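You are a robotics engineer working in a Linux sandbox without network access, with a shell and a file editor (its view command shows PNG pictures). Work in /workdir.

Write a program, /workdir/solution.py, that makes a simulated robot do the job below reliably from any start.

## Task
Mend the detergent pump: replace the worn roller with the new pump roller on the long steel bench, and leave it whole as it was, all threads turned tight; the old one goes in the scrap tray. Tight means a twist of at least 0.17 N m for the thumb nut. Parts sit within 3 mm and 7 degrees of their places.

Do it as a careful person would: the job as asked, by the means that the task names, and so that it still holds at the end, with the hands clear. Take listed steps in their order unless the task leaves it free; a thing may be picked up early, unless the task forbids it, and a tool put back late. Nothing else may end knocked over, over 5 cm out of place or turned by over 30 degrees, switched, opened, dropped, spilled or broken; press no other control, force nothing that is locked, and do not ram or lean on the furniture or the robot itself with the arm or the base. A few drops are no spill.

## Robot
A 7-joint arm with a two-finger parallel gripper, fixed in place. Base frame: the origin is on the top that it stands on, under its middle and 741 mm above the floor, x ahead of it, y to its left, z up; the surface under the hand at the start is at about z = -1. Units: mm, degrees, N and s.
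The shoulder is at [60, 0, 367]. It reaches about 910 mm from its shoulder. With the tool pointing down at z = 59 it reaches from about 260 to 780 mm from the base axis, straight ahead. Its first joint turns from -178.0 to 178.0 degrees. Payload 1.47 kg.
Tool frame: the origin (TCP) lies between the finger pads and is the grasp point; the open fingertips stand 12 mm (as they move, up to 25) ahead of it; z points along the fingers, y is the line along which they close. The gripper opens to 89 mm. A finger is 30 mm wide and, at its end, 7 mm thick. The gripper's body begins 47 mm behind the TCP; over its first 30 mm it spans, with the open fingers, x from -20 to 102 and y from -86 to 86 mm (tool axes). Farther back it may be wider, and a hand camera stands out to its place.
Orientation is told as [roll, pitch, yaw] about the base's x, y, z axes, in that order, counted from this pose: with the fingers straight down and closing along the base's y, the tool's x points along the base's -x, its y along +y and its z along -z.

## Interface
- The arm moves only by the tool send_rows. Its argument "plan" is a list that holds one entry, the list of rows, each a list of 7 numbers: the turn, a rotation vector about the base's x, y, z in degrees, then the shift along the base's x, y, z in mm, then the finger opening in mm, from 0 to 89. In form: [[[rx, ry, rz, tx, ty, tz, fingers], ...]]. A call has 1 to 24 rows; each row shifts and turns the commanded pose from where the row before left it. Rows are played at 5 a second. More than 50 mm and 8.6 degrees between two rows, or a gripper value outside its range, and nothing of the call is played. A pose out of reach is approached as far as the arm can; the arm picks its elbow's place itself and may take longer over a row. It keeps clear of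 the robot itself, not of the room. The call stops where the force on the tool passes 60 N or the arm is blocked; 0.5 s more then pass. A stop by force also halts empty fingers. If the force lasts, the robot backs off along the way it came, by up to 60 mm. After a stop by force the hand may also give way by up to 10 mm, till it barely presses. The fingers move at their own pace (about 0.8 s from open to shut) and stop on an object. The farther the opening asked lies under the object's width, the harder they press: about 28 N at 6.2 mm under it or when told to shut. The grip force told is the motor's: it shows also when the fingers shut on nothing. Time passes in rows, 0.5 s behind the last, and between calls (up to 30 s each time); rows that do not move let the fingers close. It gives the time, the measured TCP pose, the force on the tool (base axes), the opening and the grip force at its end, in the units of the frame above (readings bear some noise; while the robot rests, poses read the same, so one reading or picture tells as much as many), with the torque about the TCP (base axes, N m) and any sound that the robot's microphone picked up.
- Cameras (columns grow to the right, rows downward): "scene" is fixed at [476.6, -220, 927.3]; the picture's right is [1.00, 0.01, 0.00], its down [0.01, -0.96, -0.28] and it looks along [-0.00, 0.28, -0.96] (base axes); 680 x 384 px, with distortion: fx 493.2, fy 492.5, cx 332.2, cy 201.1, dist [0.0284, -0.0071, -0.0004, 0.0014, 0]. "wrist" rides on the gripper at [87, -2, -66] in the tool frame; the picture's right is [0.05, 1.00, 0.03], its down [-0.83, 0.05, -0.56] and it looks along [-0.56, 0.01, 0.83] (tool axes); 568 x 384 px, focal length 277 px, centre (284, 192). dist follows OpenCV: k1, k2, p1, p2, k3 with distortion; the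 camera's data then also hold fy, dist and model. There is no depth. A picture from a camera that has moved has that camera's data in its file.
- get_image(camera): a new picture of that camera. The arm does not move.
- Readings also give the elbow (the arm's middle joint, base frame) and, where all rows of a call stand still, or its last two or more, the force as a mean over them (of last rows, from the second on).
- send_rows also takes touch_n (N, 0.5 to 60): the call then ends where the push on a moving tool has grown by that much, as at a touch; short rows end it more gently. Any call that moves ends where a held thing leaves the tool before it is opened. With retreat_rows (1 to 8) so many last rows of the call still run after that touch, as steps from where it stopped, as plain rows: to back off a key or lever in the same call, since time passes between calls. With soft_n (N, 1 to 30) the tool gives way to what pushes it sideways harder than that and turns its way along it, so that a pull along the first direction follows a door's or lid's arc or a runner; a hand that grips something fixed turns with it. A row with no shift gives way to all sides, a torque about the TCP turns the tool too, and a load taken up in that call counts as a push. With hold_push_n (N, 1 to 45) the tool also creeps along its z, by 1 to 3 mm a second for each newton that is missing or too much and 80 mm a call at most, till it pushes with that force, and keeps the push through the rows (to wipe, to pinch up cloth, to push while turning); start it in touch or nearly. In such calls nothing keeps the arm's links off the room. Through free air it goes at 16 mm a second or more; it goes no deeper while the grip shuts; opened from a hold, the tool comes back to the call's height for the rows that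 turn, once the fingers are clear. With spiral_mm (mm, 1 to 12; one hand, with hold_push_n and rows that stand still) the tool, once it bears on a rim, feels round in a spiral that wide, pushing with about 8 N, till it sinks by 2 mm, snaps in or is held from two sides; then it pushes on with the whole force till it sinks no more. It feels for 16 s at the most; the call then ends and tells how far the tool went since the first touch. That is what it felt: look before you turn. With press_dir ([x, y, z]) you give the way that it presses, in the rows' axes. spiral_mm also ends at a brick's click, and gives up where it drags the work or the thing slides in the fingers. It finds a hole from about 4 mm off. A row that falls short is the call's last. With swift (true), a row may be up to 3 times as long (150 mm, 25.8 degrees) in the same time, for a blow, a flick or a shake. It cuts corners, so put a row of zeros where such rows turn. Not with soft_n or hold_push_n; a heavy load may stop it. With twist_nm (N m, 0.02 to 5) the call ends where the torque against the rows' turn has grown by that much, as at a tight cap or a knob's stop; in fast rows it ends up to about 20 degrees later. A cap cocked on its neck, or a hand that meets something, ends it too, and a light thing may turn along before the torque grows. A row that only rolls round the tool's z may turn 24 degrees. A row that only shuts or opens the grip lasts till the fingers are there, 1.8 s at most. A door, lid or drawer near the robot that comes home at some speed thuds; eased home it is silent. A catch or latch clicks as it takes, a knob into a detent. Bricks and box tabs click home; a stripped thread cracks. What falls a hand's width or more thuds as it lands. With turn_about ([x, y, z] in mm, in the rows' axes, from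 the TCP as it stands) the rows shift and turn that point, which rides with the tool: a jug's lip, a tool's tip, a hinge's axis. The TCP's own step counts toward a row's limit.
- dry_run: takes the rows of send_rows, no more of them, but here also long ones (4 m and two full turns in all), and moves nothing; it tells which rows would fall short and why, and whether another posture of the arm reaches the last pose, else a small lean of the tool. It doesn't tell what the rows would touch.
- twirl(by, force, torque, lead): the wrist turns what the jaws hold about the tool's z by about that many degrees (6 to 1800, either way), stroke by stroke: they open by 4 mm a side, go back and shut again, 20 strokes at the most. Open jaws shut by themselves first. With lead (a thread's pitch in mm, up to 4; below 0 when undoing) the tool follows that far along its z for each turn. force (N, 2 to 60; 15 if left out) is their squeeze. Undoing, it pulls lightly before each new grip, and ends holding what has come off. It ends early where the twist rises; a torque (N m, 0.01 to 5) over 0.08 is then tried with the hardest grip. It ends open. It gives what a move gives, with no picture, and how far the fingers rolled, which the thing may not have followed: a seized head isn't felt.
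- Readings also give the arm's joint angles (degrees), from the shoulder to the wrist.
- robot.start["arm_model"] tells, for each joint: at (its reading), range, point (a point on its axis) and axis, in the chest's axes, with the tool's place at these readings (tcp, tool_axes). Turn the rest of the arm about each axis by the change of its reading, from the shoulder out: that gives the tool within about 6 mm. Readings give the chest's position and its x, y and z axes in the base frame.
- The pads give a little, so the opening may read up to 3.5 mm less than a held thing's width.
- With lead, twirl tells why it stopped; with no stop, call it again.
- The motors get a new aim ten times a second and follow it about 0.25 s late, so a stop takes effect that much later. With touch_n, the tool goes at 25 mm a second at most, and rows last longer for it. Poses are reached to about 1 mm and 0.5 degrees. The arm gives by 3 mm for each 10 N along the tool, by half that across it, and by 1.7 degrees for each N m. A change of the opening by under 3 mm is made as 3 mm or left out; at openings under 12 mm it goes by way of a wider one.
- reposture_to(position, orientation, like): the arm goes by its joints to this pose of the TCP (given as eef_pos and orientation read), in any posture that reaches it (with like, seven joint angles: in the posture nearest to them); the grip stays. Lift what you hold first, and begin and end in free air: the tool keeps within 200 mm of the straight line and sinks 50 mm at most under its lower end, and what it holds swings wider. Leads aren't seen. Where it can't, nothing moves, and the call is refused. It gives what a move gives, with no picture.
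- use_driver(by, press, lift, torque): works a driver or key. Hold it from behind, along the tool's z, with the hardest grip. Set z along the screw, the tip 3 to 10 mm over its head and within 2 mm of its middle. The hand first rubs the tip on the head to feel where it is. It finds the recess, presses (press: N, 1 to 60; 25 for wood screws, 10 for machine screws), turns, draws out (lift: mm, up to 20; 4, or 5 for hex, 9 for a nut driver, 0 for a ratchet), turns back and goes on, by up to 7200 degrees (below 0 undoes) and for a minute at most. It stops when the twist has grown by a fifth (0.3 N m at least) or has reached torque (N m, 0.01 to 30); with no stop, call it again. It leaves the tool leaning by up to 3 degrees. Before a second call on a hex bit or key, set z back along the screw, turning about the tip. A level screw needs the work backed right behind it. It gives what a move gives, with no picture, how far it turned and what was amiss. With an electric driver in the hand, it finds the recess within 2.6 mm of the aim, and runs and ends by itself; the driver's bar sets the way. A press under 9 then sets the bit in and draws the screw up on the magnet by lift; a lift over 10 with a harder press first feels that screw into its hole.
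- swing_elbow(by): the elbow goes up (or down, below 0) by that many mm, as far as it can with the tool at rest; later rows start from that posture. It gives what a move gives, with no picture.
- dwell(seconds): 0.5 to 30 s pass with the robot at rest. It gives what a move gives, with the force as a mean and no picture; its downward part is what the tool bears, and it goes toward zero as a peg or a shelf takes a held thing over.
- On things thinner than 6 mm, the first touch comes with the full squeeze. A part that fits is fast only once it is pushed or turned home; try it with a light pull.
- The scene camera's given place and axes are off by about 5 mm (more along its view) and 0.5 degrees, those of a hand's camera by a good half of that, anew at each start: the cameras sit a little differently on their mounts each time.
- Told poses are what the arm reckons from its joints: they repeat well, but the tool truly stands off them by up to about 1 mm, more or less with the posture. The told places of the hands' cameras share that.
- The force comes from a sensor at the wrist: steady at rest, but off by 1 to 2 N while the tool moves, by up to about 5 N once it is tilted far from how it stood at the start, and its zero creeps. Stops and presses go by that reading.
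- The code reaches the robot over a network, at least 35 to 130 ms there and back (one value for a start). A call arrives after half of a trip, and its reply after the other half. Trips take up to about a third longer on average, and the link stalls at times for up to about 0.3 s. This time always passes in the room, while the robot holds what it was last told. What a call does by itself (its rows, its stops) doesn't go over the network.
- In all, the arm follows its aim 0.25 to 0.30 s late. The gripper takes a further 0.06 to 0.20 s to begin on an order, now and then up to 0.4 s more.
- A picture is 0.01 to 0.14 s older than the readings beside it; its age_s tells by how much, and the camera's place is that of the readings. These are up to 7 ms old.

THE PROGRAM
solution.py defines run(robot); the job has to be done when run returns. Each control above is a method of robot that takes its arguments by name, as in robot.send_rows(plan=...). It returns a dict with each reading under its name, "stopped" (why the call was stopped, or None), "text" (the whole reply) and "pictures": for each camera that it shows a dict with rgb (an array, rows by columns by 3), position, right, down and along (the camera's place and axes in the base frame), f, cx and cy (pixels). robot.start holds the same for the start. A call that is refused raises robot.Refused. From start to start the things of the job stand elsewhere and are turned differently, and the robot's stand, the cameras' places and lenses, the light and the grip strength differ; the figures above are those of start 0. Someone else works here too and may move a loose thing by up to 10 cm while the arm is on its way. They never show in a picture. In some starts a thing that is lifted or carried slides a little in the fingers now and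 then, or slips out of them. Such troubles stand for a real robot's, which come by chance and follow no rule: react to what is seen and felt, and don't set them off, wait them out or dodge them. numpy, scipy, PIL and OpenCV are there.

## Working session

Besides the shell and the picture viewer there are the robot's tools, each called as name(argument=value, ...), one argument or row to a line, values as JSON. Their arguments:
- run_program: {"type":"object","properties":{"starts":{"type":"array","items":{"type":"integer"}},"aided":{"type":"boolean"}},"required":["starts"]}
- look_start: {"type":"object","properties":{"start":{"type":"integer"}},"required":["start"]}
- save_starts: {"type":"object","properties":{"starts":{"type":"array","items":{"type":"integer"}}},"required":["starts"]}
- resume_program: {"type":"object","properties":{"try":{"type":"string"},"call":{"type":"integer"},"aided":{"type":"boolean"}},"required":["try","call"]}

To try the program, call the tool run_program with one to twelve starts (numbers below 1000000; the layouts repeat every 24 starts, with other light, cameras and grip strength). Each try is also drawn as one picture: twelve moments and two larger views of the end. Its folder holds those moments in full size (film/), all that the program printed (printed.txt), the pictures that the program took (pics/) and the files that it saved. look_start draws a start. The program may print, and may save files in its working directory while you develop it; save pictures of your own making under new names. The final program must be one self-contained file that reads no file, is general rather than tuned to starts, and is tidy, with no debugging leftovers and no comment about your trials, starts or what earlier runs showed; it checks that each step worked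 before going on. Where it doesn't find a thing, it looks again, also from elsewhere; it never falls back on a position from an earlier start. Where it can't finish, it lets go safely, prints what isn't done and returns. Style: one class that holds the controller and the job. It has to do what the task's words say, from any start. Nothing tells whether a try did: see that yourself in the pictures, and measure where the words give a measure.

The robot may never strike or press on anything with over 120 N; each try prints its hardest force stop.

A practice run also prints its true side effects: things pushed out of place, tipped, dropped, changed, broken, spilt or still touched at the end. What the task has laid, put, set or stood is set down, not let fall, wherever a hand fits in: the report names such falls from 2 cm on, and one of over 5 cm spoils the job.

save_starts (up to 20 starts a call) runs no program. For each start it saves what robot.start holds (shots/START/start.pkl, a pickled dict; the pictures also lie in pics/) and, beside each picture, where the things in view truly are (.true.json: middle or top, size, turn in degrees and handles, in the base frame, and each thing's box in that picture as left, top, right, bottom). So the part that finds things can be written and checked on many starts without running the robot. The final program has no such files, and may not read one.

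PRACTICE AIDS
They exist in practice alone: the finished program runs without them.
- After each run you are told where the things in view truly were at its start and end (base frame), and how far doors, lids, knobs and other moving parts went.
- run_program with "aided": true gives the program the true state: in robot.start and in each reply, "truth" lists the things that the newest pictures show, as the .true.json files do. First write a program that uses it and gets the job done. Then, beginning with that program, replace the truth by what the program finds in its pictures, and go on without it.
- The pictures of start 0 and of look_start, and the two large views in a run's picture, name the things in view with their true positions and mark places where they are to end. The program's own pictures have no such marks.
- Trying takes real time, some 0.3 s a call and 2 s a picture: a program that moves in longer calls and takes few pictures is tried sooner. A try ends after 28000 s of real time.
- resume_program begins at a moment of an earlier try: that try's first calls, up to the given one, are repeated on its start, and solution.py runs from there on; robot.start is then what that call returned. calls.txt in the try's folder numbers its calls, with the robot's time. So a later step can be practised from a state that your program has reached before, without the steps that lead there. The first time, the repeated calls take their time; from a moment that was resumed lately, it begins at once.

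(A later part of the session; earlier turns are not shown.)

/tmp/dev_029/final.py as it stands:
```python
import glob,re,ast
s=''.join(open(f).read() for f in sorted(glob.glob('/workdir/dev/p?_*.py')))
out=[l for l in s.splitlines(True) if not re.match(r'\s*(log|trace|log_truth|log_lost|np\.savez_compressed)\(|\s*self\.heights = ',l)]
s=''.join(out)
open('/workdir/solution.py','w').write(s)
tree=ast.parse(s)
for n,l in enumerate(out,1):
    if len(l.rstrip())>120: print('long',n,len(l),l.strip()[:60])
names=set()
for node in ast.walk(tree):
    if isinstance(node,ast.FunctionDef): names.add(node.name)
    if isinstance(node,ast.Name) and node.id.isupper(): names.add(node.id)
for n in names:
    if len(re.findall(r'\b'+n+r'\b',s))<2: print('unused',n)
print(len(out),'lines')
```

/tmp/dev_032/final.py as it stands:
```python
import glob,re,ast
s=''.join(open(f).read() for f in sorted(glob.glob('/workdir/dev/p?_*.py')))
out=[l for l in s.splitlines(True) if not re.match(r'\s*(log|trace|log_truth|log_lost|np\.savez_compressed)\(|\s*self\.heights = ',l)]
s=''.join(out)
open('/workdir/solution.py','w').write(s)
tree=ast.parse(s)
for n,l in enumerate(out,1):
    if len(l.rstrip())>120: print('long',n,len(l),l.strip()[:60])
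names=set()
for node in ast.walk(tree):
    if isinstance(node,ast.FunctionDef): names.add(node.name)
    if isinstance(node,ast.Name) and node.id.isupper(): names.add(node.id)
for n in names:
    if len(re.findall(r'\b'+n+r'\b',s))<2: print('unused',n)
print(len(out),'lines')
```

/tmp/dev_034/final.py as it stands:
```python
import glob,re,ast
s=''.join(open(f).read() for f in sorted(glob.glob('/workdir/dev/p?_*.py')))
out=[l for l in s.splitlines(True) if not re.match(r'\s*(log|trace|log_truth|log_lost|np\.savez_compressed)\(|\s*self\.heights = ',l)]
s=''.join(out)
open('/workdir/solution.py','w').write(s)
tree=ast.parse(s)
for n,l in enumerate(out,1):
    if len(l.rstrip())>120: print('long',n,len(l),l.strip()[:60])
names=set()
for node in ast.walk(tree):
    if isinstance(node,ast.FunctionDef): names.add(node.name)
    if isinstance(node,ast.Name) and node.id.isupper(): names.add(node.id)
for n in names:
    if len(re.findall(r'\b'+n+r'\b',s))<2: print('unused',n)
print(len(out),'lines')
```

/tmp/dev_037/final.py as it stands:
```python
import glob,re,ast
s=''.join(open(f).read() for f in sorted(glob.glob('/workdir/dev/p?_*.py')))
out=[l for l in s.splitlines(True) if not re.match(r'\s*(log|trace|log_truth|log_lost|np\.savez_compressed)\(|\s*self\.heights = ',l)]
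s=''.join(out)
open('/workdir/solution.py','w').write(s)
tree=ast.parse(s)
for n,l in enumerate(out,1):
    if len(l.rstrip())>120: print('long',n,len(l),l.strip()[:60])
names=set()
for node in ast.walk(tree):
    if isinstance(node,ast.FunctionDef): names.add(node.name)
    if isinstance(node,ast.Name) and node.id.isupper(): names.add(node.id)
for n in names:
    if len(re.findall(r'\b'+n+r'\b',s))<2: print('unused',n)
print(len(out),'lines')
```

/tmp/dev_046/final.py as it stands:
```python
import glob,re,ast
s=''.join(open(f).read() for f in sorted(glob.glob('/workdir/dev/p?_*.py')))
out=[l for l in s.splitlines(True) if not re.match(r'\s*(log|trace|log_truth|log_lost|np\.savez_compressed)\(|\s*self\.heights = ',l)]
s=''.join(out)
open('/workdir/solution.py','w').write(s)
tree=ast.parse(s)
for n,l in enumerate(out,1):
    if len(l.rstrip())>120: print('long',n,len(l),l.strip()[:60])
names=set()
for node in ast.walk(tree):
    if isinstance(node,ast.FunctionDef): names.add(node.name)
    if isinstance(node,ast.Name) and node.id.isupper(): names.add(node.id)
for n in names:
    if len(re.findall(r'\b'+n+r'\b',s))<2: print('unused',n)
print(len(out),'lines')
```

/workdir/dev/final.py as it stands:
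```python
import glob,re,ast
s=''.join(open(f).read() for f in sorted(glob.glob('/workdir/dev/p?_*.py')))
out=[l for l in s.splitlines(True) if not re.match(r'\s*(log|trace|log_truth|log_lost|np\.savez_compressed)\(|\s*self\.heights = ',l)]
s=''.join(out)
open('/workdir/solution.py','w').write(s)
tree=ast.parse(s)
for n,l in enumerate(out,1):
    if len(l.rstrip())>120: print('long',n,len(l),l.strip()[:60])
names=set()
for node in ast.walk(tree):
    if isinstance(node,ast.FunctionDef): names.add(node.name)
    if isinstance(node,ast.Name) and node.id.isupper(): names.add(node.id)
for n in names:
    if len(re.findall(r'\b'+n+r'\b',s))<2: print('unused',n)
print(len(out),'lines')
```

```bash
cd /workdir && md5sum solution.py /tmp/solution_046.py && python3 dev/final.py && md5sum solution.py && wc solution.py && awk 'length>120' solution.py | wc -l && diff /tmp/solution_046.py solution.py
```

```text
8aef7405309ed6d41161e3fc28d580e8  solution.py
8aef7405309ed6d41161e3fc28d580e8  /tmp/solution_046.py
unused __init__
1638 lines
e6f768579a77d14490703e149e53dff8  solution.py
 1638  9789 82377 solution.py
0
498a499
>     yellow = (g - b) - 0.6 * (r - g)
502,504c503,505
<         "red": ramp(r - g, 0.55, 0.8) * ramp((g - b) - 0.45 * (r - g), 0.15, 0.0),
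<         "orange": ramp(r - b, 0.45, 0.8) * ramp(r - g, 0.3, 0.45) * ramp((g - b) - 0.3 * (r - g), -0.1, 0.05),
<         "brown": ramp(g, -0.4, -0.7) * ramp(r - b, 0.2, 0.35) * ramp(g - b, 0.05, 0.15) * ramp(r - g, 0.7, 0.5),
---
>         "red": ramp(r - g, 0.42, 0.6) * ramp(yellow, 0.2, 0.05),
>         "orange": ramp(r - b, 0.35, 0.6) * ramp(r - g, 0.25, 0.38) * ramp((g - b) - 0.3 * (r - g), -0.1, 0.02),
>         "brown": ramp(g, -0.25, -0.5) * ramp(r - b, 0.2, 0.35) * ramp(yellow, -0.06, 0.04) * ramp(r - g, 0.6, 0.45),
837c838
<         if np.mean(shares) < 0.62:
---
>         if np.mean(shares) < 0.57:
1070,1077c1071,1079
<         for place in [*colour_spots(views, "red", np.append(centre[:2], self.origin[2] + 20), 330, 42)[:2], centre]:
<             fits = [fit(scene, [*place[:2], yaw, 1], [8, 8, 15, 0.02], (9, 6, 3, 2)) for yaw in range(0, 180, 30)]
<             x, shares = max(fits, key=lambda found: sum(found[1]))
<             if agreed(shares) > 0.6:
<                 self.tray = np.append(x[:2], self.origin[2] + TRAY_FLOOR), x[2]
<                 self.chart()
<                 return True
<         return False
---
>         places = [*colour_spots(views, "red", np.append(centre[:2], self.origin[2] + 20), 330, 42)[:3], centre]
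>         fits = [fit(scene, [*place[:2], yaw, 1], [8, 8, 15, 0.02], (20, 14, 9, 6, 3, 2))
>                 for place in places for yaw in range(0, 180, 30)]
>         x, shares = max(fits, key=lambda found: np.mean(found[1]) - 4 * abs(found[0][3] - 1))
>         if agreed(shares) <= 0.6:
>             return False
>         self.tray = np.append(x[:2], self.origin[2] + TRAY_FLOOR), x[2]
>         self.chart()
>         return True
1406c1408
<             elif apart(self.tray[0], middle) < 5:
---
>             elif apart(self.tray[0], middle) < 12:
```

```bash
cd /workdir && cp solution.py /tmp/solution_048.py && rm -rf /tmp/dev_048 && cp -r dev /tmp/dev_048; df -h /workdir /tmp | head; ls runs | tail -3
```

```text
Filesystem      Size  Used Avail Use% Mounted on
/dev/vda        252G  6.7G   75G   9% /
/dev/vda        252G  6.7G   75G   9% /
047_start72009
047_start72010
047_start72011
```

run_program(
  starts=[48023,72003,72004,72012,72013,72014,72015,72016,72017,72018,72019,72020],
)

```text
start 48023: the program ran to its end; ended at 799 s after 501 calls; force stops 0; side effects: none; picture: runs/048_start48023/film.png
truly, at the start (base frame, mm): pump roller middle [531.0, 87.0, 51.0], turned -4.0 degrees; pump roller middle [572.0, 84.0, 51.0], turned -4.0 degrees; pump roller middle [582.0, -115.0, 4.0], turned -132.0 degrees; roller retainer middle [553.0, 103.0, 71.0], turned -4.0 degrees; pump cover middle [552.0, 97.0, 70.0], turned -4.0 degrees; thumb nut middle [492.0, 101.0, 97.0], turned -4.0 degrees; thumb nut middle [613.0, 93.0, 98.0], turned 160.0 degrees; worn roller middle [554.0, 120.0, 51.0], turned -4.0 degrees; scrap tray top [708.0, 40.0, -4.0], turned 64.0 degrees; detergent pump middle [552.0, 86.0, 43.0], turned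 -4.0 degrees; pivot pin middle [357.0, 232.0, -1.0], turned -104.0 degrees; draw lever middle [293.0, 183.0, 24.0], turned -20.0 degrees; leaflet middle [618.0, 292.0, 125.0], turned -14.0 degrees; draw lever middle [314.0, 269.0, 24.0], turned -5.0 degrees; scrap tray middle [708.0, 40.0, 6.0], turned 64.0 degrees; draw lever middle [340.0, 337.0, 24.0], turned -38.0 degrees
truly, at the end (base frame, mm): pump roller middle [532.0, 87.0, 51.0], turned -5.0 degrees; pump roller middle [573.0, 83.0, 51.0], turned -5.0 degrees; pump roller middle [555.0, 120.0, 51.0], turned -144.0 degrees; roller retainer middle [553.0, 103.0, 71.0], turned -5.0 degrees; pump cover middle [553.0, 96.0, 70.0], turned -5.0 degrees; thumb nut middle [493.0, 102.0, 97.0], turned -78.0 degrees; thumb nut middle [613.0, 92.0, 97.0], turned -74.0 degrees; worn roller middle [708.0, 40.0, 8.0], turned 43.0 degrees; scrap tray top [708.0, 40.0, -4.0], turned 64.0 degrees; detergent pump middle [552.0, 86.0, 43.0], turned -5.0 degrees; leaflet middle [618.0, 292.0, 125.0], turned -14.0 degrees; scrap tray middle [708.0, 40.0, 6.0], turned 64.0 degrees; pizza box left back ear middle [818.0, 4.0, -6.0], turned to 0.0 degrees (shut 90.0, open 0.0); pizza box left lid wing middle [852.0, 106.0, -6.0], turned to 0.0 degrees (shut 90.0, open 0.0); pizza box left side middle [792.0, -100.0, -6.0], turned to 0.0 degrees (shut 90.0, open 0.0); pivot pin middle [357.0, 232.0, -1.0], turned -104.0 degrees
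truly, parts that move: pizza box left back ear turns from 90 (shut) to 0 (open) degrees: 0 at the start, 0 to 0 on the way, 0 at the end; pizza box left side turns from 90 (shut) to 0 (open) degrees: 0 at the start, 0 to 0 on the way, 0 at the end; pizza box left front ear turns from 90 (shut) to 0 (open) degrees: 0 at the start, 0 to 0 on the way, 0 at the end; pizza box left lid wing turns from 90 (shut) to 0 (open) degrees: 0 at the start, 0 to 0 on the way, 0 at the end; pizza box back wall turns from 90 (shut) to 0 (open) degrees: -0 at the start, -0 to -0 on the way, -0 at the end; pizza box lid turns from 90 (shut) to 0 (open) degrees: 0 at the start, 0 to 0 on the way, 0 at the end

start 72003: the program ran to its end; ended at 715 s after 486 calls; force stops 0; side effects: none; picture: runs/048_start72003/film.png
truly, at the start (base frame, mm): pump roller middle [154.0, 572.0, 57.0], turned 46.0 degrees; pump roller middle [240.0, 428.0, 10.0], turned 179.0 degrees; pump roller middle [143.0, 612.0, 57.0], turned 46.0 degrees; roller retainer middle [156.0, 599.0, 78.0], turned 46.0 degrees; pump cover middle [160.0, 595.0, 77.0], turned 46.0 degrees; thumb nut middle [117.0, 551.0, 105.0], turned -94.0 degrees; thumb nut middle [203.0, 639.0, 105.0], turned 108.0 degrees; worn roller middle [183.0, 602.0, 57.0], turned 46.0 degrees; scrap tray top [246.0, 731.0, 2.0], turned -171.0 degrees; draw lever middle [5.0, 342.0, 30.0], turned 40.0 degrees; pivot pin middle [-41.0, 442.0, 4.0], turned -35.0 degrees; drip tray middle [-37.0, 222.0, 8.0], turned 50.0 degrees; detergent pump middle [168.0, 588.0, 50.0], turned 46.0 degrees; leaflet middle [-3.0, 707.0, 130.0], turned 55.0 degrees
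truly, at the end (base frame, mm): pump roller middle [154.0, 571.0, 57.0], turned 46.0 degrees; pump roller middle [182.0, 601.0, 57.0], turned 151.0 degrees; pump roller middle [142.0, 610.0, 57.0], turned 46.0 degrees; roller retainer middle [156.0, 598.0, 78.0], turned 46.0 degrees; pump cover middle [160.0, 594.0, 77.0], turned 46.0 degrees; thumb nut middle [117.0, 549.0, 104.0], turned 116.0 degrees; thumb nut middle [202.0, 638.0, 104.0], turned 73.0 degrees; worn roller middle [247.0, 732.0, 14.0], turned 89.0 degrees; scrap tray top [247.0, 731.0, 2.0], turned -171.0 degrees; detergent pump middle [167.0, 586.0, 50.0], turned 46.0 degrees; leaflet middle [-3.0, 707.0, 130.0], turned 55.0 degrees; scrap tray middle [247.0, 731.0, 12.0], turned -171.0 degrees; pizza box left back ear middle [338.0, 790.0, -1.0], turned to 0.0 degrees (shut 90.0, open 0.0); pizza box left lid wing middle [255.0, 858.0, -1.0], turned to 0.0 degrees (shut 90.0, open 0.0); pizza box left side middle [426.0, 728.0, -1.0], turned to 0.0 degrees (shut 90.0, open 0.0); pivot pin middle [-41.0, 442.0, 4.0], turned -35.0 degrees
truly, parts that move: pizza box left back ear turns from 90 (shut) to 0 (open) degrees: 0 at the start, 0 to 0 on the way, 0 at the end; pizza box left lid wing turns from 90 (shut) to 0 (open) degrees: 0 at the start, 0 to 0 on the way, 0 at the end; pizza box left side turns from 90 (shut) to 0 (open) degrees: 0 at the start, 0 to 0 on the way, 0 at the end; pizza box left front ear turns from 90 (shut) to 0 (open) degrees: 0 at the start, 0 to 0 on the way, 0 at the end; pizza box back wall turns from 90 (shut) to 0 (open) degrees: -0 at the start, -0 to -0 on the way, -0 at the end; pizza box front wall turns from 90 (shut) to 0 (open) degrees: -0 at the start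, -0 to -0 on the way, -0 at the end; pizza box lid turns from 90 (shut) to 0 (open) degrees: 0 at the start, 0 to 0 on the way, 0 at the end

start 72004: the program ran to its end; ended at 841 s after 541 calls; force stops 0; side effects: none; picture: runs/048_start72004/film.png
truly, at the start (base frame, mm): pump roller middle [107.0, 446.0, 49.0], turned 73.0 degrees; pump roller middle [54.0, 285.0, 4.0], turned 69.0 degrees; pump roller middle [80.0, 474.0, 49.0], turned 73.0 degrees; roller retainer middle [96.0, 470.0, 68.0], turned 73.0 degrees; pump cover middle [102.0, 468.0, 67.0], turned 73.0 degrees; thumb nut middle [85.0, 413.0, 92.0], turned 73.0 degrees; thumb nut middle [118.0, 523.0, 94.0], turned -76.0 degrees; worn roller middle [118.0, 483.0, 49.0], turned 73.0 degrees; scrap tray top [147.0, 603.0, -3.0], turned -127.0 degrees; carbon cartridge middle [257.0, 388.0, 106.0], turned -75.0 degrees; detergent pump middle [111.0, 465.0, 41.0], turned 73.0 degrees; scrap tray middle [147.0, 603.0, 7.0], turned -127.0 degrees; leaflet middle [-98.0, 595.0, 125.0], turned 56.0 degrees; pivot pin middle [-131.0, 328.0, 0.0], turned -34.0 degrees; pizza box left back ear middle [241.0, 684.0, -6.0], turned to 0.0 degrees (shut 90.0, open 0.0); pizza box left side middle [330.0, 624.0, -6.0], turned to 0.0 degrees (shut 90.0, open 0.0)
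truly, at the end (base frame, mm): pump roller middle [107.0, 446.0, 49.0], turned 73.0 degrees; pump roller middle [119.0, 483.0, 49.0], turned 19.0 degrees; pump roller middle [81.0, 474.0, 49.0], turned 73.0 degrees; roller retainer middle [97.0, 469.0, 68.0], turned 73.0 degrees; pump cover middle [103.0, 467.0, 67.0], turned 73.0 degrees; thumb nut middle [86.0, 412.0, 92.0], turned 133.0 degrees; thumb nut middle [119.0, 523.0, 92.0], turned -45.0 degrees; worn roller middle [147.0, 603.0, 8.0], turned 72.0 degrees; scrap tray top [147.0, 603.0, -3.0], turned -127.0 degrees; carbon cartridge middle [257.0, 388.0, 106.0], turned -75.0 degrees; detergent pump middle [112.0, 465.0, 41.0], turned 73.0 degrees; leaflet middle [-98.0, 595.0, 125.0], turned 56.0 degrees; scrap tray middle [147.0, 603.0, 7.0], turned -127.0 degrees; pizza box left back ear middle [241.0, 684.0, -6.0], turned to 0.0 degrees (shut 90.0, open 0.0); pizza box left lid wing middle [157.0, 750.0, -6.0], turned to 0.0 degrees (shut 90.0, open 0.0); pizza box left side middle [330.0, 624.0, -6.0], turned to 0.0 degrees (shut 90.0, open 0.0)
truly, parts that move: pizza box left back ear turns from 90 (shut) to 0 (open) degrees: 0 at the start, 0 to 0 on the way, 0 at the end; pizza box left side turns from 90 (shut) to 0 (open) degrees: 0 at the start, 0 to 0 on the way, 0 at the end; pizza box left front ear turns from 90 (shut) to 0 (open) degrees: 0 at the start, 0 to 0 on the way, 0 at the end; pizza box left lid wing turns from 90 (shut) to 0 (open) degrees: 0 at the start, 0 to 0 on the way, 0 at the end; pizza box back wall turns from 90 (shut) to 0 (open) degrees: -0 at the start, -0 to -0 on the way, -0 at the end; pizza box lid turns from 90 (shut) to 0 (open) degrees: 0 at the start,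 0 to 0 on the way, 0 at the end

start 72012: the program ran to its end; ended at 832 s after 507 calls; force stops 0; side effects: none; picture: runs/048_start72012/film.png
truly, at the start (base frame, mm): pump roller middle [491.0, 298.0, 50.0], turned 14.0 degrees; pump roller middle [479.0, 190.0, 3.0], turned -138.0 degrees; pump roller middle [503.0, 338.0, 50.0], turned 14.0 degrees; roller retainer middle [507.0, 320.0, 70.0], turned 14.0 degrees; pump cover middle [508.0, 315.0, 69.0], turned 14.0 degrees; thumb nut middle [449.0, 300.0, 97.0], turned 14.0 degrees; thumb nut middle [568.0, 329.0, 98.0], turned -134.0 degrees; worn roller middle [531.0, 308.0, 50.0], turned 14.0 degrees; scrap tray top [656.0, 350.0, -5.0], turned 15.0 degrees; leaflet middle [478.0, 524.0, 124.0], turned 8.0 degrees; detergent pump middle [511.0, 304.0, 43.0], turned 14.0 degrees; pivot pin middle [256.0, 373.0, -3.0], turned -82.0 degrees; draw lever middle [205.0, 311.0, 23.0], turned 18.0 degrees; draw lever middle [176.0, 399.0, 23.0], turned 33.0 degrees; draw lever middle [194.0, 474.0, 23.0], turned 33.0 degrees; scrap tray middle [656.0, 350.0, 5.0], turned 15.0 degrees
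truly, at the end (base frame, mm): pump roller middle [490.0, 295.0, 50.0], turned 14.0 degrees; pump roller middle [530.0, 305.0, 50.0], turned -90.0 degrees; pump roller middle [501.0, 334.0, 50.0], turned 15.0 degrees; roller retainer middle [506.0, 317.0, 70.0], turned 15.0 degrees; pump cover middle [507.0, 311.0, 69.0], turned 15.0 degrees; thumb nut middle [448.0, 296.0, 97.0], turned 15.0 degrees; thumb nut middle [566.0, 327.0, 97.0], turned 76.0 degrees; worn roller middle [657.0, 349.0, 7.0], turned 30.0 degrees; scrap tray top [656.0, 350.0, -5.0], turned 15.0 degrees; detergent pump middle [510.0, 301.0, 43.0], turned 15.0 degrees; leaflet middle [478.0, 524.0, 124.0], turned 8.0 degrees; scrap tray middle [656.0, 350.0, 5.0], turned 15.0 degrees; pizza box left back ear middle [768.0, 329.0, -8.0], turned to 0.0 degrees (shut 90.0, open 0.0); pizza box left lid wing middle [763.0, 436.0, -8.0], turned to 0.0 degrees (shut 90.0, open 0.0); tumbler middle [635.0, 60.0, 37.0], turned -120.0 degrees; pizza box left side middle [782.0, 223.0, -8.0], turned to 0.0 degrees (shut 90.0, open 0.0)
truly, parts that move: pizza box left back ear turns from 90 (shut) to 0 (open) degrees: 0 at the start, 0 to 0 on the way, 0 at the end; pizza box left side turns from 90 (shut) to 0 (open) degrees: 0 at the start, 0 to 0 on the way, 0 at the end; pizza box left front ear turns from 90 (shut) to 0 (open) degrees: 0 at the start, 0 to 0 on the way, 0 at the end; pizza box left lid wing turns from 90 (shut) to 0 (open) degrees: 0 at the start, 0 to 0 on the way, 0 at the end; pizza box back wall turns from 90 (shut) to 0 (open) degrees: -0 at the start, -0 to -0 on the way, -0 at the end; pizza box lid turns from 90 (shut) to 0 (open) degrees: 0 at the start, 0 to 0 on the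 way, 0 at the end

start 72013: the program ran to its end; ended at 867 s after 546 calls; force stops 0; side effects: none; picture: runs/048_start72013/film.png
truly, at the start (base frame, mm): pump roller middle [220.0, 470.0, 48.0], turned 52.0 degrees; pump roller middle [152.0, 293.0, 4.0], turned -73.0 degrees; pump roller middle [206.0, 506.0, 48.0], turned 52.0 degrees; roller retainer middle [219.0, 496.0, 67.0], turned 52.0 degrees; pump cover middle [223.0, 492.0, 66.0], turned 52.0 degrees; thumb nut middle [188.0, 447.0, 93.0], turned -22.0 degrees; thumb nut middle [259.0, 538.0, 92.0], turned 52.0 degrees; worn roller middle [244.0, 501.0, 48.0], turned 52.0 degrees; scrap tray top [302.0, 624.0, -3.0], turned 40.0 degrees; detergent pump middle [231.0, 486.0, 41.0], turned 52.0 degrees; carbon cartridge middle [336.0, 306.0, 106.0], turned -121.0 degrees; leaflet middle [62.0, 663.0, 125.0], turned 44.0 degrees; scrap tray middle [302.0, 624.0, 7.0], turned 40.0 degrees; ice cream tap middle [-186.0, 279.0, 60.0], turned 45.0 degrees; drip tray middle [-84.0, 165.0, 3.0], turned 44.0 degrees
truly, at the end (base frame, mm): pump roller middle [220.0, 470.0, 48.0], turned 52.0 degrees; pump roller middle [244.0, 500.0, 48.0], turned -74.0 degrees; pump roller middle [206.0, 505.0, 48.0], turned 52.0 degrees; roller retainer middle [219.0, 495.0, 67.0], turned 52.0 degrees; pump cover middle [224.0, 491.0, 66.0], turned 52.0 degrees; thumb nut middle [188.0, 446.0, 92.0], turned 122.0 degrees; thumb nut middle [259.0, 536.0, 92.0], turned 94.0 degrees; worn roller middle [302.0, 625.0, 8.0], turned 49.0 degrees; scrap tray top [302.0, 624.0, -3.0], turned 40.0 degrees; detergent pump middle [231.0, 485.0, 41.0], turned 52.0 degrees; carbon cartridge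 middle [336.0, 306.0, 106.0], turned -121.0 degrees; leaflet middle [62.0, 663.0, 125.0], turned 44.0 degrees; scrap tray middle [302.0, 624.0, 7.0], turned 40.0 degrees; pizza box left back ear middle [412.0, 677.0, -6.0], turned to 0.0 degrees (shut 90.0, open 0.0); pizza box left side middle [486.0, 599.0, -6.0], turned to 0.0 degrees (shut 90.0, open 0.0); pizza box left lid wing middle [344.0, 760.0, -6.0], turned to 0.0 degrees (shut 90.0, open 0.0)
truly, parts that move: pizza box left back ear turns from 90 (shut) to 0 (open) degrees: 0 at the start, 0 to 0 on the way, 0 at the end; pizza box left side turns from 90 (shut) to 0 (open) degrees: 0 at the start, 0 to 0 on the way, 0 at the end; pizza box left lid wing turns from 90 (shut) to 0 (open) degrees: 0 at the start, 0 to 0 on the way, 0 at the end; pizza box left front ear turns from 90 (shut) to 0 (open) degrees: 0 at the start, 0 to 0 on the way, 0 at the end; pizza box back wall turns from 90 (shut) to 0 (open) degrees: -0 at the start, -0 to -0 on the way, -0 at the end; pizza box lid turns from 90 (shut) to 0 (open) degrees: 0 at the start, 0 to 0 on the way, 0 at the end; pizza box front wall turns from 90 (shut) to 0 (open) degrees: -0 at the start, -0 to -0 on the way, -0 at the end

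start 72014: the program ran to its end; ended at 736 s after 487 calls; force stops 0; side effects: none; picture: runs/048_start72014/film.png
truly, at the start (base frame, mm): pump roller middle [262.0, 386.0, 48.0], turned 19.0 degrees; pump roller middle [299.0, 399.0, 48.0], turned 19.0 degrees; pump roller middle [171.0, 305.0, 4.0], turned 52.0 degrees; roller retainer middle [275.0, 408.0, 68.0], turned 19.0 degrees; pump cover middle [277.0, 403.0, 67.0], turned 19.0 degrees; thumb nut middle [222.0, 384.0, 93.0], turned -52.0 degrees; thumb nut middle [332.0, 422.0, 94.0], turned 117.0 degrees; worn roller middle [269.0, 424.0, 48.0], turned 19.0 degrees; scrap tray top [408.0, 498.0, -4.0], turned 37.0 degrees; carbon cartridge middle [452.0, 287.0, 105.0], turned -82.0 degrees; soda crystals tub middle [341.0, 155.0, 48.0], turned -66.0 degrees; detergent pump middle [280.0, 393.0, 41.0], turned 19.0 degrees; pizza box left front ear middle [636.0, 363.0, -6.0], turned to 0.0 degrees (shut 90.0, open 0.0)
truly, at the end (base frame, mm): pump roller middle [261.0, 385.0, 48.0], turned 19.0 degrees; pump roller middle [298.0, 398.0, 48.0], turned 21.0 degrees; pump roller middle [269.0, 423.0, 48.0], turned 43.0 degrees; roller retainer middle [274.0, 407.0, 68.0], turned 19.0 degrees; pump cover middle [276.0, 402.0, 67.0], turned 19.0 degrees; thumb nut middle [221.0, 383.0, 92.0], turned -1.0 degrees; thumb nut middle [331.0, 421.0, 92.0], turned -76.0 degrees; worn roller middle [409.0, 499.0, 8.0], turned 56.0 degrees; scrap tray top [408.0, 498.0, -4.0], turned 37.0 degrees; carbon cartridge middle [452.0, 287.0, 105.0], turned -82.0 degrees; detergent pump middle [280.0, 392.0, 41.0], turned 19.0 degrees; leaflet middle [174.0, 601.0, 125.0], turned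 32.0 degrees; scrap tray middle [408.0, 498.0, 6.0], turned 37.0 degrees; soda crystals tub middle [341.0, 155.0, 48.0], turned -66.0 degrees; pizza box left back ear middle [520.0, 546.0, -6.0], turned to 0.0 degrees (shut 90.0, open 0.0); pizza box left side middle [577.0, 455.0, -6.0], turned to 0.0 degrees (shut 90.0, open 0.0)
truly, parts that move: pizza box left front ear turns from 90 (shut) to 0 (open) degrees: 0 at the start, 0 to 0 on the way, 0 at the end; pizza box left side turns from 90 (shut) to 0 (open) degrees: 0 at the start, 0 to 0 on the way, 0 at the end; pizza box left back ear turns from 90 (shut) to 0 (open) degrees: 0 at the start, 0 to 0 on the way, 0 at the end; pizza box left lid wing turns from 90 (shut) to 0 (open) degrees: 0 at the start, 0 to 0 on the way, 0 at the end; pizza box back wall turns from 90 (shut) to 0 (open) degrees: -0 at the start, -0 to -0 on the way, -0 at the end

start 72015: the program ran to its end; ended at 825 s after 524 calls; force stops 0; side effects: none; picture: runs/048_start72015/film.png
truly, at the start (base frame, mm): pump roller middle [261.0, 471.0, 50.0], turned 29.0 degrees; pump roller middle [249.0, 357.0, 6.0], turned -150.0 degrees; pump roller middle [261.0, 510.0, 50.0], turned 29.0 degrees; roller retainer middle [269.0, 495.0, 69.0], turned 29.0 degrees; pump cover middle [272.0, 490.0, 68.0], turned 29.0 degrees; thumb nut middle [222.0, 462.0, 94.0], turned 29.0 degrees; thumb nut middle [322.0, 518.0, 94.0], turned -114.0 degrees; worn roller middle [294.0, 490.0, 50.0], turned 29.0 degrees; scrap tray top [366.0, 632.0, -1.0], turned -121.0 degrees; sediment cartridge middle [462.0, 283.0, 108.0], turned 164.0 degrees; tumbler middle [312.0, 199.0, 41.0], turned -104.0 degrees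; carbon cartridge middle [511.0, 391.0, 108.0], turned -37.0 degrees
truly, at the end (base frame, mm): pump roller middle [260.0, 471.0, 50.0], turned 29.0 degrees; pump roller middle [294.0, 490.0, 50.0], turned -79.0 degrees; pump roller middle [260.0, 510.0, 50.0], turned 29.0 degrees; roller retainer middle [269.0, 495.0, 69.0], turned 29.0 degrees; pump cover middle [272.0, 491.0, 68.0], turned 30.0 degrees; thumb nut middle [221.0, 462.0, 94.0], turned -103.0 degrees; thumb nut middle [321.0, 518.0, 94.0], turned 119.0 degrees; worn roller middle [367.0, 634.0, 10.0], turned 54.0 degrees; scrap tray top [366.0, 633.0, -1.0], turned -121.0 degrees; detergent pump middle [276.0, 481.0, 43.0], turned 29.0 degrees; carbon cartridge middle [511.0, 391.0, 108.0], turned -37.0 degrees; leaflet middle [134.0, 665.0, 127.0], turned 42.0 degrees; scrap tray middle [366.0, 633.0, 9.0], turned -121.0 degrees; sediment cartridge middle [462.0, 283.0, 108.0], turned 164.0 degrees; pizza box left back ear middle [484.0, 666.0, -4.0], turned to 0.0 degrees (shut 90.0, open 0.0); pizza box left side middle [555.0, 585.0, -4.0], turned to 0.0 degrees (shut 90.0, open 0.0)
truly, parts that move: pizza box left back ear turns from 90 (shut) to 0 (open) degrees: 0 at the start, 0 to 0 on the way, 0 at the end; pizza box left side turns from 90 (shut) to 0 (open) degrees: 0 at the start, 0 to 0 on the way, 0 at the end; pizza box left front ear turns from 90 (shut) to 0 (open) degrees: 0 at the start, 0 to 0 on the way, 0 at the end; pizza box left lid wing turns from 90 (shut) to 0 (open) degrees: 0 at the start, 0 to 0 on the way, 0 at the end; pizza box lid turns from 90 (shut) to 0 (open) degrees: 0 at the start, 0 to 0 on the way, 0 at the end; pizza box back wall turns from 90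 (shut) to 0 (open) degrees: -0 at the start, -0 to -0 on the way, -0 at the end

start 72016: the program ran to its end; ended at 784 s after 511 calls; force stops 0; side effects: none; picture: runs/048_start72016/film.png
truly, at the start (base frame, mm): pump roller middle [283.0, 358.0, 8.0], turned -64.0 degrees; pump roller middle [416.0, 296.0, 55.0], turned 4.0 degrees; pump roller middle [393.0, 330.0, 55.0], turned 4.0 degrees; roller retainer middle [394.0, 313.0, 76.0], turned 4.0 degrees; pump cover middle [395.0, 307.0, 75.0], turned 4.0 degrees; thumb nut middle [333.0, 302.0, 104.0], turned -132.0 degrees; thumb nut middle [456.0, 311.0, 102.0], turned 4.0 degrees; worn roller middle [375.0, 293.0, 55.0], turned 4.0 degrees; scrap tray top [560.0, 251.0, 0.0], turned 90.0 degrees; detergent pump middle [395.0, 296.0, 48.0], turned 4.0 degrees; pivot pin middle [151.0, 352.0, 2.0], turned -81.0 degrees; leaflet middle [370.0, 507.0, 128.0], turned 9.0 degrees; draw lever middle [90.0, 292.0, 28.0], turned -1.0 degrees; draw lever middle [69.0, 354.0, 28.0], turned 19.0 degrees; scrap tray middle [560.0, 251.0, 10.0], turned 90.0 degrees; ice cream tap middle [-73.0, 340.0, 62.0], turned 17.0 degrees
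truly, at the end (base frame, mm): pump roller middle [375.0, 293.0, 55.0], turned 138.0 degrees; pump roller middle [416.0, 296.0, 55.0], turned 4.0 degrees; pump roller middle [394.0, 330.0, 55.0], turned 3.0 degrees; roller retainer middle [395.0, 312.0, 76.0], turned 3.0 degrees; pump cover middle [395.0, 306.0, 75.0], turned 3.0 degrees; thumb nut middle [333.0, 302.0, 102.0], turned -139.0 degrees; thumb nut middle [456.0, 310.0, 102.0], turned 62.0 degrees; worn roller middle [560.0, 251.0, 12.0], turned 85.0 degrees; scrap tray top [560.0, 252.0, 0.0], turned 90.0 degrees; detergent pump middle [395.0, 295.0, 48.0], turned 4.0 degrees; leaflet middle [370.0, 507.0, 128.0], turned 9.0 degrees; scrap tray middle [560.0, 252.0, 10.0], turned 90.0 degrees; pizza box left back ear middle [664.0, 317.0, -3.0], turned to 0.0 degrees (shut 90.0, open 0.0); pizza box left lid wing middle [657.0, 423.0, -3.0], turned to 0.0 degrees (shut 90.0, open 0.0); pizza box left side middle [679.0, 210.0, -3.0], turned to 0.0 degrees (shut 90.0, open 0.0); pivot pin middle [151.0, 352.0, 2.0], turned -81.0 degrees
truly, parts that move: pizza box left back ear turns from 90 (shut) to 0 (open) degrees: 0 at the start, 0 to 0 on the way, 0 at the end; pizza box left lid wing turns from 90 (shut) to 0 (open) degrees: 0 at the start, 0 to 0 on the way, 0 at the end; pizza box left side turns from 90 (shut) to 0 (open) degrees: 0 at the start, 0 to 0 on the way, 0 at the end; pizza box left front ear turns from 90 (shut) to 0 (open) degrees: 0 at the start, 0 to 0 on the way, 0 at the end; pizza box lid turns from 90 (shut) to 0 (open) degrees: 0 at the start, 0 to 0 on the way, 0 at the end; pizza box front wall turns from 90 (shut) to 0 (open) degrees: -0 at the start, -0 to -0 on the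 way, -0 at the end; pizza box back wall turns from 90 (shut) to 0 (open) degrees: -0 at the start, -0 to -0 on the way, -0 at the end

start 72017: the program ran to its end; ended at 614 s after 386 calls; force stops 0; side effects: none; picture: runs/048_start72017/film.png
truly, at the start (base frame, mm): pump roller middle [245.0, 473.0, 56.0], turned 56.0 degrees; pump roller middle [268.0, 507.0, 56.0], turned 56.0 degrees; pump roller middle [397.0, 473.0, 9.0], turned -102.0 degrees; roller retainer middle [242.0, 500.0, 76.0], turned 56.0 degrees; pump cover middle [247.0, 496.0, 75.0], turned 56.0 degrees; thumb nut middle [212.0, 446.0, 103.0], turned 121.0 degrees; thumb nut middle [281.0, 547.0, 102.0], turned 56.0 degrees; worn roller middle [227.0, 510.0, 56.0], turned 56.0 degrees; scrap tray top [327.0, 634.0, 1.0], turned 35.0 degrees; pivot pin middle [-9.0, 418.0, 4.0], turned -46.0 degrees; draw lever middle [-60.0, 385.0, 29.0], turned 44.0 degrees; draw lever middle [-14.0, 322.0, 29.0], turned 31.0 degrees; leaflet middle [80.0, 672.0, 130.0], turned 44.0 degrees; detergent pump middle [255.0, 490.0, 48.0], turned 56.0 degrees; dish soap bottle middle [279.0, 242.0, 127.0], turned 69.0 degrees; ice cream tap middle [-191.0, 254.0, 64.0], turned 41.0 degrees
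truly, at the end (base frame, mm): pump roller middle [245.0, 473.0, 56.0], turned 55.0 degrees; pump roller middle [268.0, 507.0, 56.0], turned 55.0 degrees; pump roller middle [227.0, 510.0, 56.0], turned -102.0 degrees; roller retainer middle [242.0, 500.0, 76.0], turned 55.0 degrees; pump cover middle [247.0, 496.0, 75.0], turned 56.0 degrees; thumb nut middle [223.0, 325.0, 7.0], turned 111.0 degrees; thumb nut middle [400.0, 544.0, 7.0], turned 136.0 degrees; worn roller middle [327.0, 635.0, 13.0], turned 47.0 degrees; scrap tray top [327.0, 634.0, 1.0], turned 35.0 degrees; dish soap bottle middle [280.0, 235.0, 127.0], turned 68.0 degrees; carbon cartridge middle [401.0, 341.0, 110.0], turned -23.0 degrees; detergent pump middle [255.0, 490.0, 48.0], turned 56.0 degrees; sediment cartridge middle [524.0, 443.0, 110.0], turned -77.0 degrees
truly, parts that move: pizza box left front ear turns from 90 (shut) to 0 (open) degrees: 0 at the start, 0 to 0 on the way, 0 at the end; pizza box left side turns from 90 (shut) to 0 (open) degrees: 0 at the start, 0 to 0 on the way, 0 at the end; pizza box left back ear turns from 90 (shut) to 0 (open) degrees: 0 at the start, 0 to 0 on the way, 0 at the end; pizza box left lid wing turns from 90 (shut) to 0 (open) degrees: 0 at the start, 0 to 0 on the way, 0 at the end; pizza box back wall turns from 90 (shut) to 0 (open) degrees: -0 at the start, -0 to -0 on the way, -0 at the end; pizza box lid turns from 90 (shut) to 0 (open) degrees: 0 at the start, 0 to 0 on the way, 0 at the end
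Stopped, as something is in the way. Not done: fasten the second thumb nut, fasten the first thumb nut.

start 72018: the program ran to its end; ended at 913 s after 549 calls; force stops 0; side effects: none; picture: runs/048_start72018/film.png
truly, at the start (base frame, mm): pump roller middle [479.0, -375.0, 52.0], turned -65.0 degrees; pump roller middle [496.0, -412.0, 52.0], turned -65.0 degrees; pump roller middle [360.0, -308.0, 4.0], turned -121.0 degrees; roller retainer middle [504.0, -386.0, 72.0], turned -65.0 degrees; pump cover middle [498.0, -389.0, 71.0], turned -65.0 degrees; thumb nut middle [473.0, -333.0, 100.0], turned 163.0 degrees; thumb nut middle [524.0, -445.0, 100.0], turned 177.0 degrees; worn roller middle [520.0, -379.0, 52.0], turned -65.0 degrees; scrap tray top [593.0, -536.0, -4.0], turned 179.0 degrees; sanitiser bottle middle [234.0, -390.0, 127.0], turned 1.0 degrees; draw lever middle [345.0, -171.0, 24.0], turned -38.0 degrees; pivot pin middle [441.0, -154.0, -2.0], turned -138.0 degrees; detergent pump middle [488.0, -393.0, 44.0], turned -65.0 degrees; draw lever middle [433.0, -103.0, 24.0], turned -65.0 degrees; kitchen roll middle [328.0, -552.0, 107.0], turned 157.0 degrees; draw lever middle [484.0, -58.0, 24.0], turned -56.0 degrees
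truly, at the end (base frame, mm): pump roller middle [479.0, -375.0, 52.0], turned -67.0 degrees; pump roller middle [495.0, -413.0, 52.0], turned -67.0 degrees; pump roller middle [520.0, -380.0, 52.0], turned 164.0 degrees; roller retainer middle [503.0, -387.0, 72.0], turned -67.0 degrees; pump cover middle [498.0, -390.0, 71.0], turned -66.0 degrees; thumb nut middle [473.0, -333.0, 98.0], turned -149.0 degrees; thumb nut middle [523.0, -446.0, 98.0], turned -117.0 degrees; worn roller middle [594.0, -539.0, 8.0], turned -15.0 degrees; scrap tray top [593.0, -536.0, -4.0], turned 179.0 degrees; kitchen roll middle [328.0, -552.0, 107.0], turned 157.0 degrees; detergent pump middle [488.0, -394.0, 44.0], turned -66.0 degrees; scrap tray middle [593.0, -536.0, 6.0], turned 179.0 degrees; leaflet middle [712.0, -251.0, 125.0], turned -55.0 degrees; sanitiser bottle middle [234.0, -390.0, 127.0], turned 1.0 degrees; pizza box left back ear middle [651.0, -617.0, -6.0], turned to 0.0 degrees (shut 90.0, open 0.0); pizza box left side middle [563.0, -679.0, -6.0], turned to 0.0 degrees (shut 90.0, open 0.0)
truly, parts that move: pizza box left back ear turns from 90 (shut) to 0 (open) degrees: 0 at the start, 0 to 0 on the way, 0 at the end; pizza box left side turns from 90 (shut) to 0 (open) degrees: 0 at the start, 0 to 0 on the way, 0 at the end; pizza box left lid wing turns from 90 (shut) to 0 (open) degrees: 0 at the start, 0 to 0 on the way, 0 at the end; pizza box left front ear turns from 90 (shut) to 0 (open) degrees: 0 at the start, 0 to 0 on the way, 0 at the end; pizza box lid turns from 90 (shut) to 0 (open) degrees: 0 at the start, 0 to 0 on the way, 0 at the end; pizza box back wall turns from 90 (shut) to 0 (open) degrees: -0 at the start, -0 to -0 on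 the way, -0 at the end

start 72019: the program ran to its end; ended at 869 s after 553 calls; force stops 0; side effects: none; picture: runs/048_start72019/film.png
truly, at the start (base frame, mm): pump roller middle [342.0, 436.0, 5.0], turned -164.0 degrees; pump roller middle [295.0, 562.0, 52.0], turned 52.0 degrees; pump roller middle [255.0, 568.0, 52.0], turned 52.0 degrees; roller retainer middle [269.0, 557.0, 72.0], turned 52.0 degrees; pump cover middle [273.0, 554.0, 71.0], turned 52.0 degrees; thumb nut middle [236.0, 506.0, 99.0], turned -62.0 degrees; thumb nut middle [311.0, 601.0, 99.0], turned -123.0 degrees; worn roller middle [270.0, 530.0, 52.0], turned 52.0 degrees; scrap tray top [369.0, 684.0, -3.0], turned -67.0 degrees; draw lever middle [-27.0, 446.0, 25.0], turned 45.0 degrees; draw lever middle [35.0, 383.0, 25.0], turned 60.0 degrees; pivot pin middle [42.0, 465.0, 0.0], turned -50.0 degrees; draw lever middle [-68.0, 518.0, 25.0], turned 16.0 degrees; ice cream tap middle [-154.0, 330.0, 63.0], turned 45.0 degrees; leaflet middle [147.0, 712.0, 126.0], turned 40.0 degrees; drip tray middle [-38.0, 219.0, 3.0], turned 39.0 degrees
truly, at the end (base frame, mm): pump roller middle [270.0, 531.0, 52.0], turned -155.0 degrees; pump roller middle [295.0, 562.0, 52.0], turned 52.0 degrees; pump roller middle [255.0, 568.0, 52.0], turned 52.0 degrees; roller retainer middle [269.0, 557.0, 72.0], turned 52.0 degrees; pump cover middle [274.0, 554.0, 71.0], turned 52.0 degrees; thumb nut middle [236.0, 506.0, 98.0], turned 60.0 degrees; thumb nut middle [311.0, 601.0, 98.0], turned 95.0 degrees; worn roller middle [367.0, 691.0, 9.0], turned 100.0 degrees; scrap tray top [369.0, 685.0, -3.0], turned -67.0 degrees; leaflet middle [147.0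, 712.0, 126.0], turned 40.0 degrees; detergent pump middle [282.0, 547.0, 44.0], turned 52.0 degrees; scrap tray middle [369.0, 685.0, 7.0], turned -67.0 degrees; sanitiser bottle middle [509.0, 421.0, 128.0], turned 78.0 degrees; pizza box left back ear middle [497.0, 705.0, -5.0], turned to 0.0 degrees (shut 90.0, open 0.0); pizza box left lid wing middle [435.0, 792.0, -5.0], turned to 0.0 degrees (shut 90.0, open 0.0); pizza box left side middle [567.0, 623.0, -5.0], turned to 0.0 degrees (shut 90.0, open 0.0)
truly, parts that move: pizza box left back ear turns from 90 (shut) to 0 (open) degrees: 0 at the start, 0 to 0 on the way, 0 at the end; pizza box left side turns from 90 (shut) to 0 (open) degrees: 0 at the start, 0 to 0 on the way, 0 at the end; pizza box left front ear turns from 90 (shut) to 0 (open) degrees: 0 at the start, 0 to 0 on the way, 0 at the end; pizza box left lid wing turns from 90 (shut) to 0 (open) degrees: 0 at the start, 0 to 0 on the way, 0 at the end; pizza box lid turns from 90 (shut) to 0 (open) degrees: 0 at the start, 0 to 0 on the way, 0 at the end

start 72020: the program ran to its end; ended at 727 s after 485 calls; force stops 0; side effects: none; picture: runs/048_start72020/film.png
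truly, at the start (base frame, mm): pump roller middle [242.0, 221.0, 51.0], turned 14.0 degrees; pump roller middle [412.0, 357.0, 6.0], turned 123.0 degrees; pump roller middle [253.0, 258.0, 51.0], turned 15.0 degrees; roller retainer middle [257.0, 242.0, 70.0], turned 15.0 degrees; pump cover middle [258.0, 237.0, 69.0], turned 15.0 degrees; thumb nut middle [202.0, 222.0, 96.0], turned 162.0 degrees; thumb nut middle [314.0, 251.0, 95.0], turned 15.0 degrees; worn roller middle [280.0, 231.0, 51.0], turned 15.0 degrees; scrap tray top [426.0, 187.0, -1.0], turned 28.0 degrees; leaflet middle [235.0, 475.0, 127.0], turned 11.0 degrees; pivot pin middle [48.0, 289.0, 2.0], turned -44.0 degrees; detergent pump middle [261.0, 227.0, 44.0], turned 15.0 degrees; draw lever middle [-62.0, 392.0, 27.0], turned 23.0 degrees; draw lever middle [-45.0, 320.0, 27.0], turned 9.0 degrees; draw lever middle [-23.0, 257.0, 27.0], turned 3.0 degrees; ice cream tap middle [-192.0, 293.0, 63.0], turned 5.0 degrees
truly, at the end (base frame, mm): pump roller middle [242.0, 219.0, 51.0], turned 13.0 degrees; pump roller middle [279.0, 229.0, 51.0], turned 163.0 degrees; pump roller middle [253.0, 256.0, 51.0], turned 13.0 degrees; roller retainer middle [257.0, 240.0, 70.0], turned 14.0 degrees; pump cover middle [258.0, 235.0, 69.0], turned 14.0 degrees; thumb nut middle [201.0, 221.0, 95.0], turned -104.0 degrees; thumb nut middle [314.0, 249.0, 95.0], turned -69.0 degrees; worn roller middle [427.0, 186.0, 10.0], turned 26.0 degrees; scrap tray top [426.0, 187.0, -1.0], turned 28.0 degrees; detergent pump middle [260.0, 225.0, 44.0], turned 14.0 degrees; leaflet middle [235.0, 475.0, 127.0], turned 11.0 degrees; scrap tray middle [426.0, 187.0, 9.0], turned 28.0 degrees; carbon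 cartridge middle [483.0, 26.0, 108.0], turned 118.0 degrees; pivot pin middle [48.0, 289.0, 2.0], turned -44.0 degrees; tumbler middle [307.0, -17.0, 41.0], turned -98.0 degrees; pizza box left back ear middle [537.0, 297.0, -4.0], turned to 0.0 degrees (shut 90.0, open 0.0)
truly, parts that move: pizza box left side turns from 90 (shut) to 0 (open) degrees: 0 at the start, 0 to 0 on the way, 0 at the end; pizza box left front ear turns from 90 (shut) to 0 (open) degrees: 0 at the start, 0 to 0 on the way, 0 at the end; pizza box left back ear turns from 90 (shut) to 0 (open) degrees: 0 at the start, 0 to 0 on the way, 0 at the end; pizza box left lid wing turns from 90 (shut) to 0 (open) degrees: 0 at the start, 0 to 0 on the way, 0 at the end; pizza box back wall turns from 90 (shut) to 0 (open) degrees: -0 at the start, -0 to -0 on the way, -0 at the end; pizza box lid turns from 90 (shut) to 0 (open) degrees: 0 at the start, 0 to 0 on the way, 0 at the end
```

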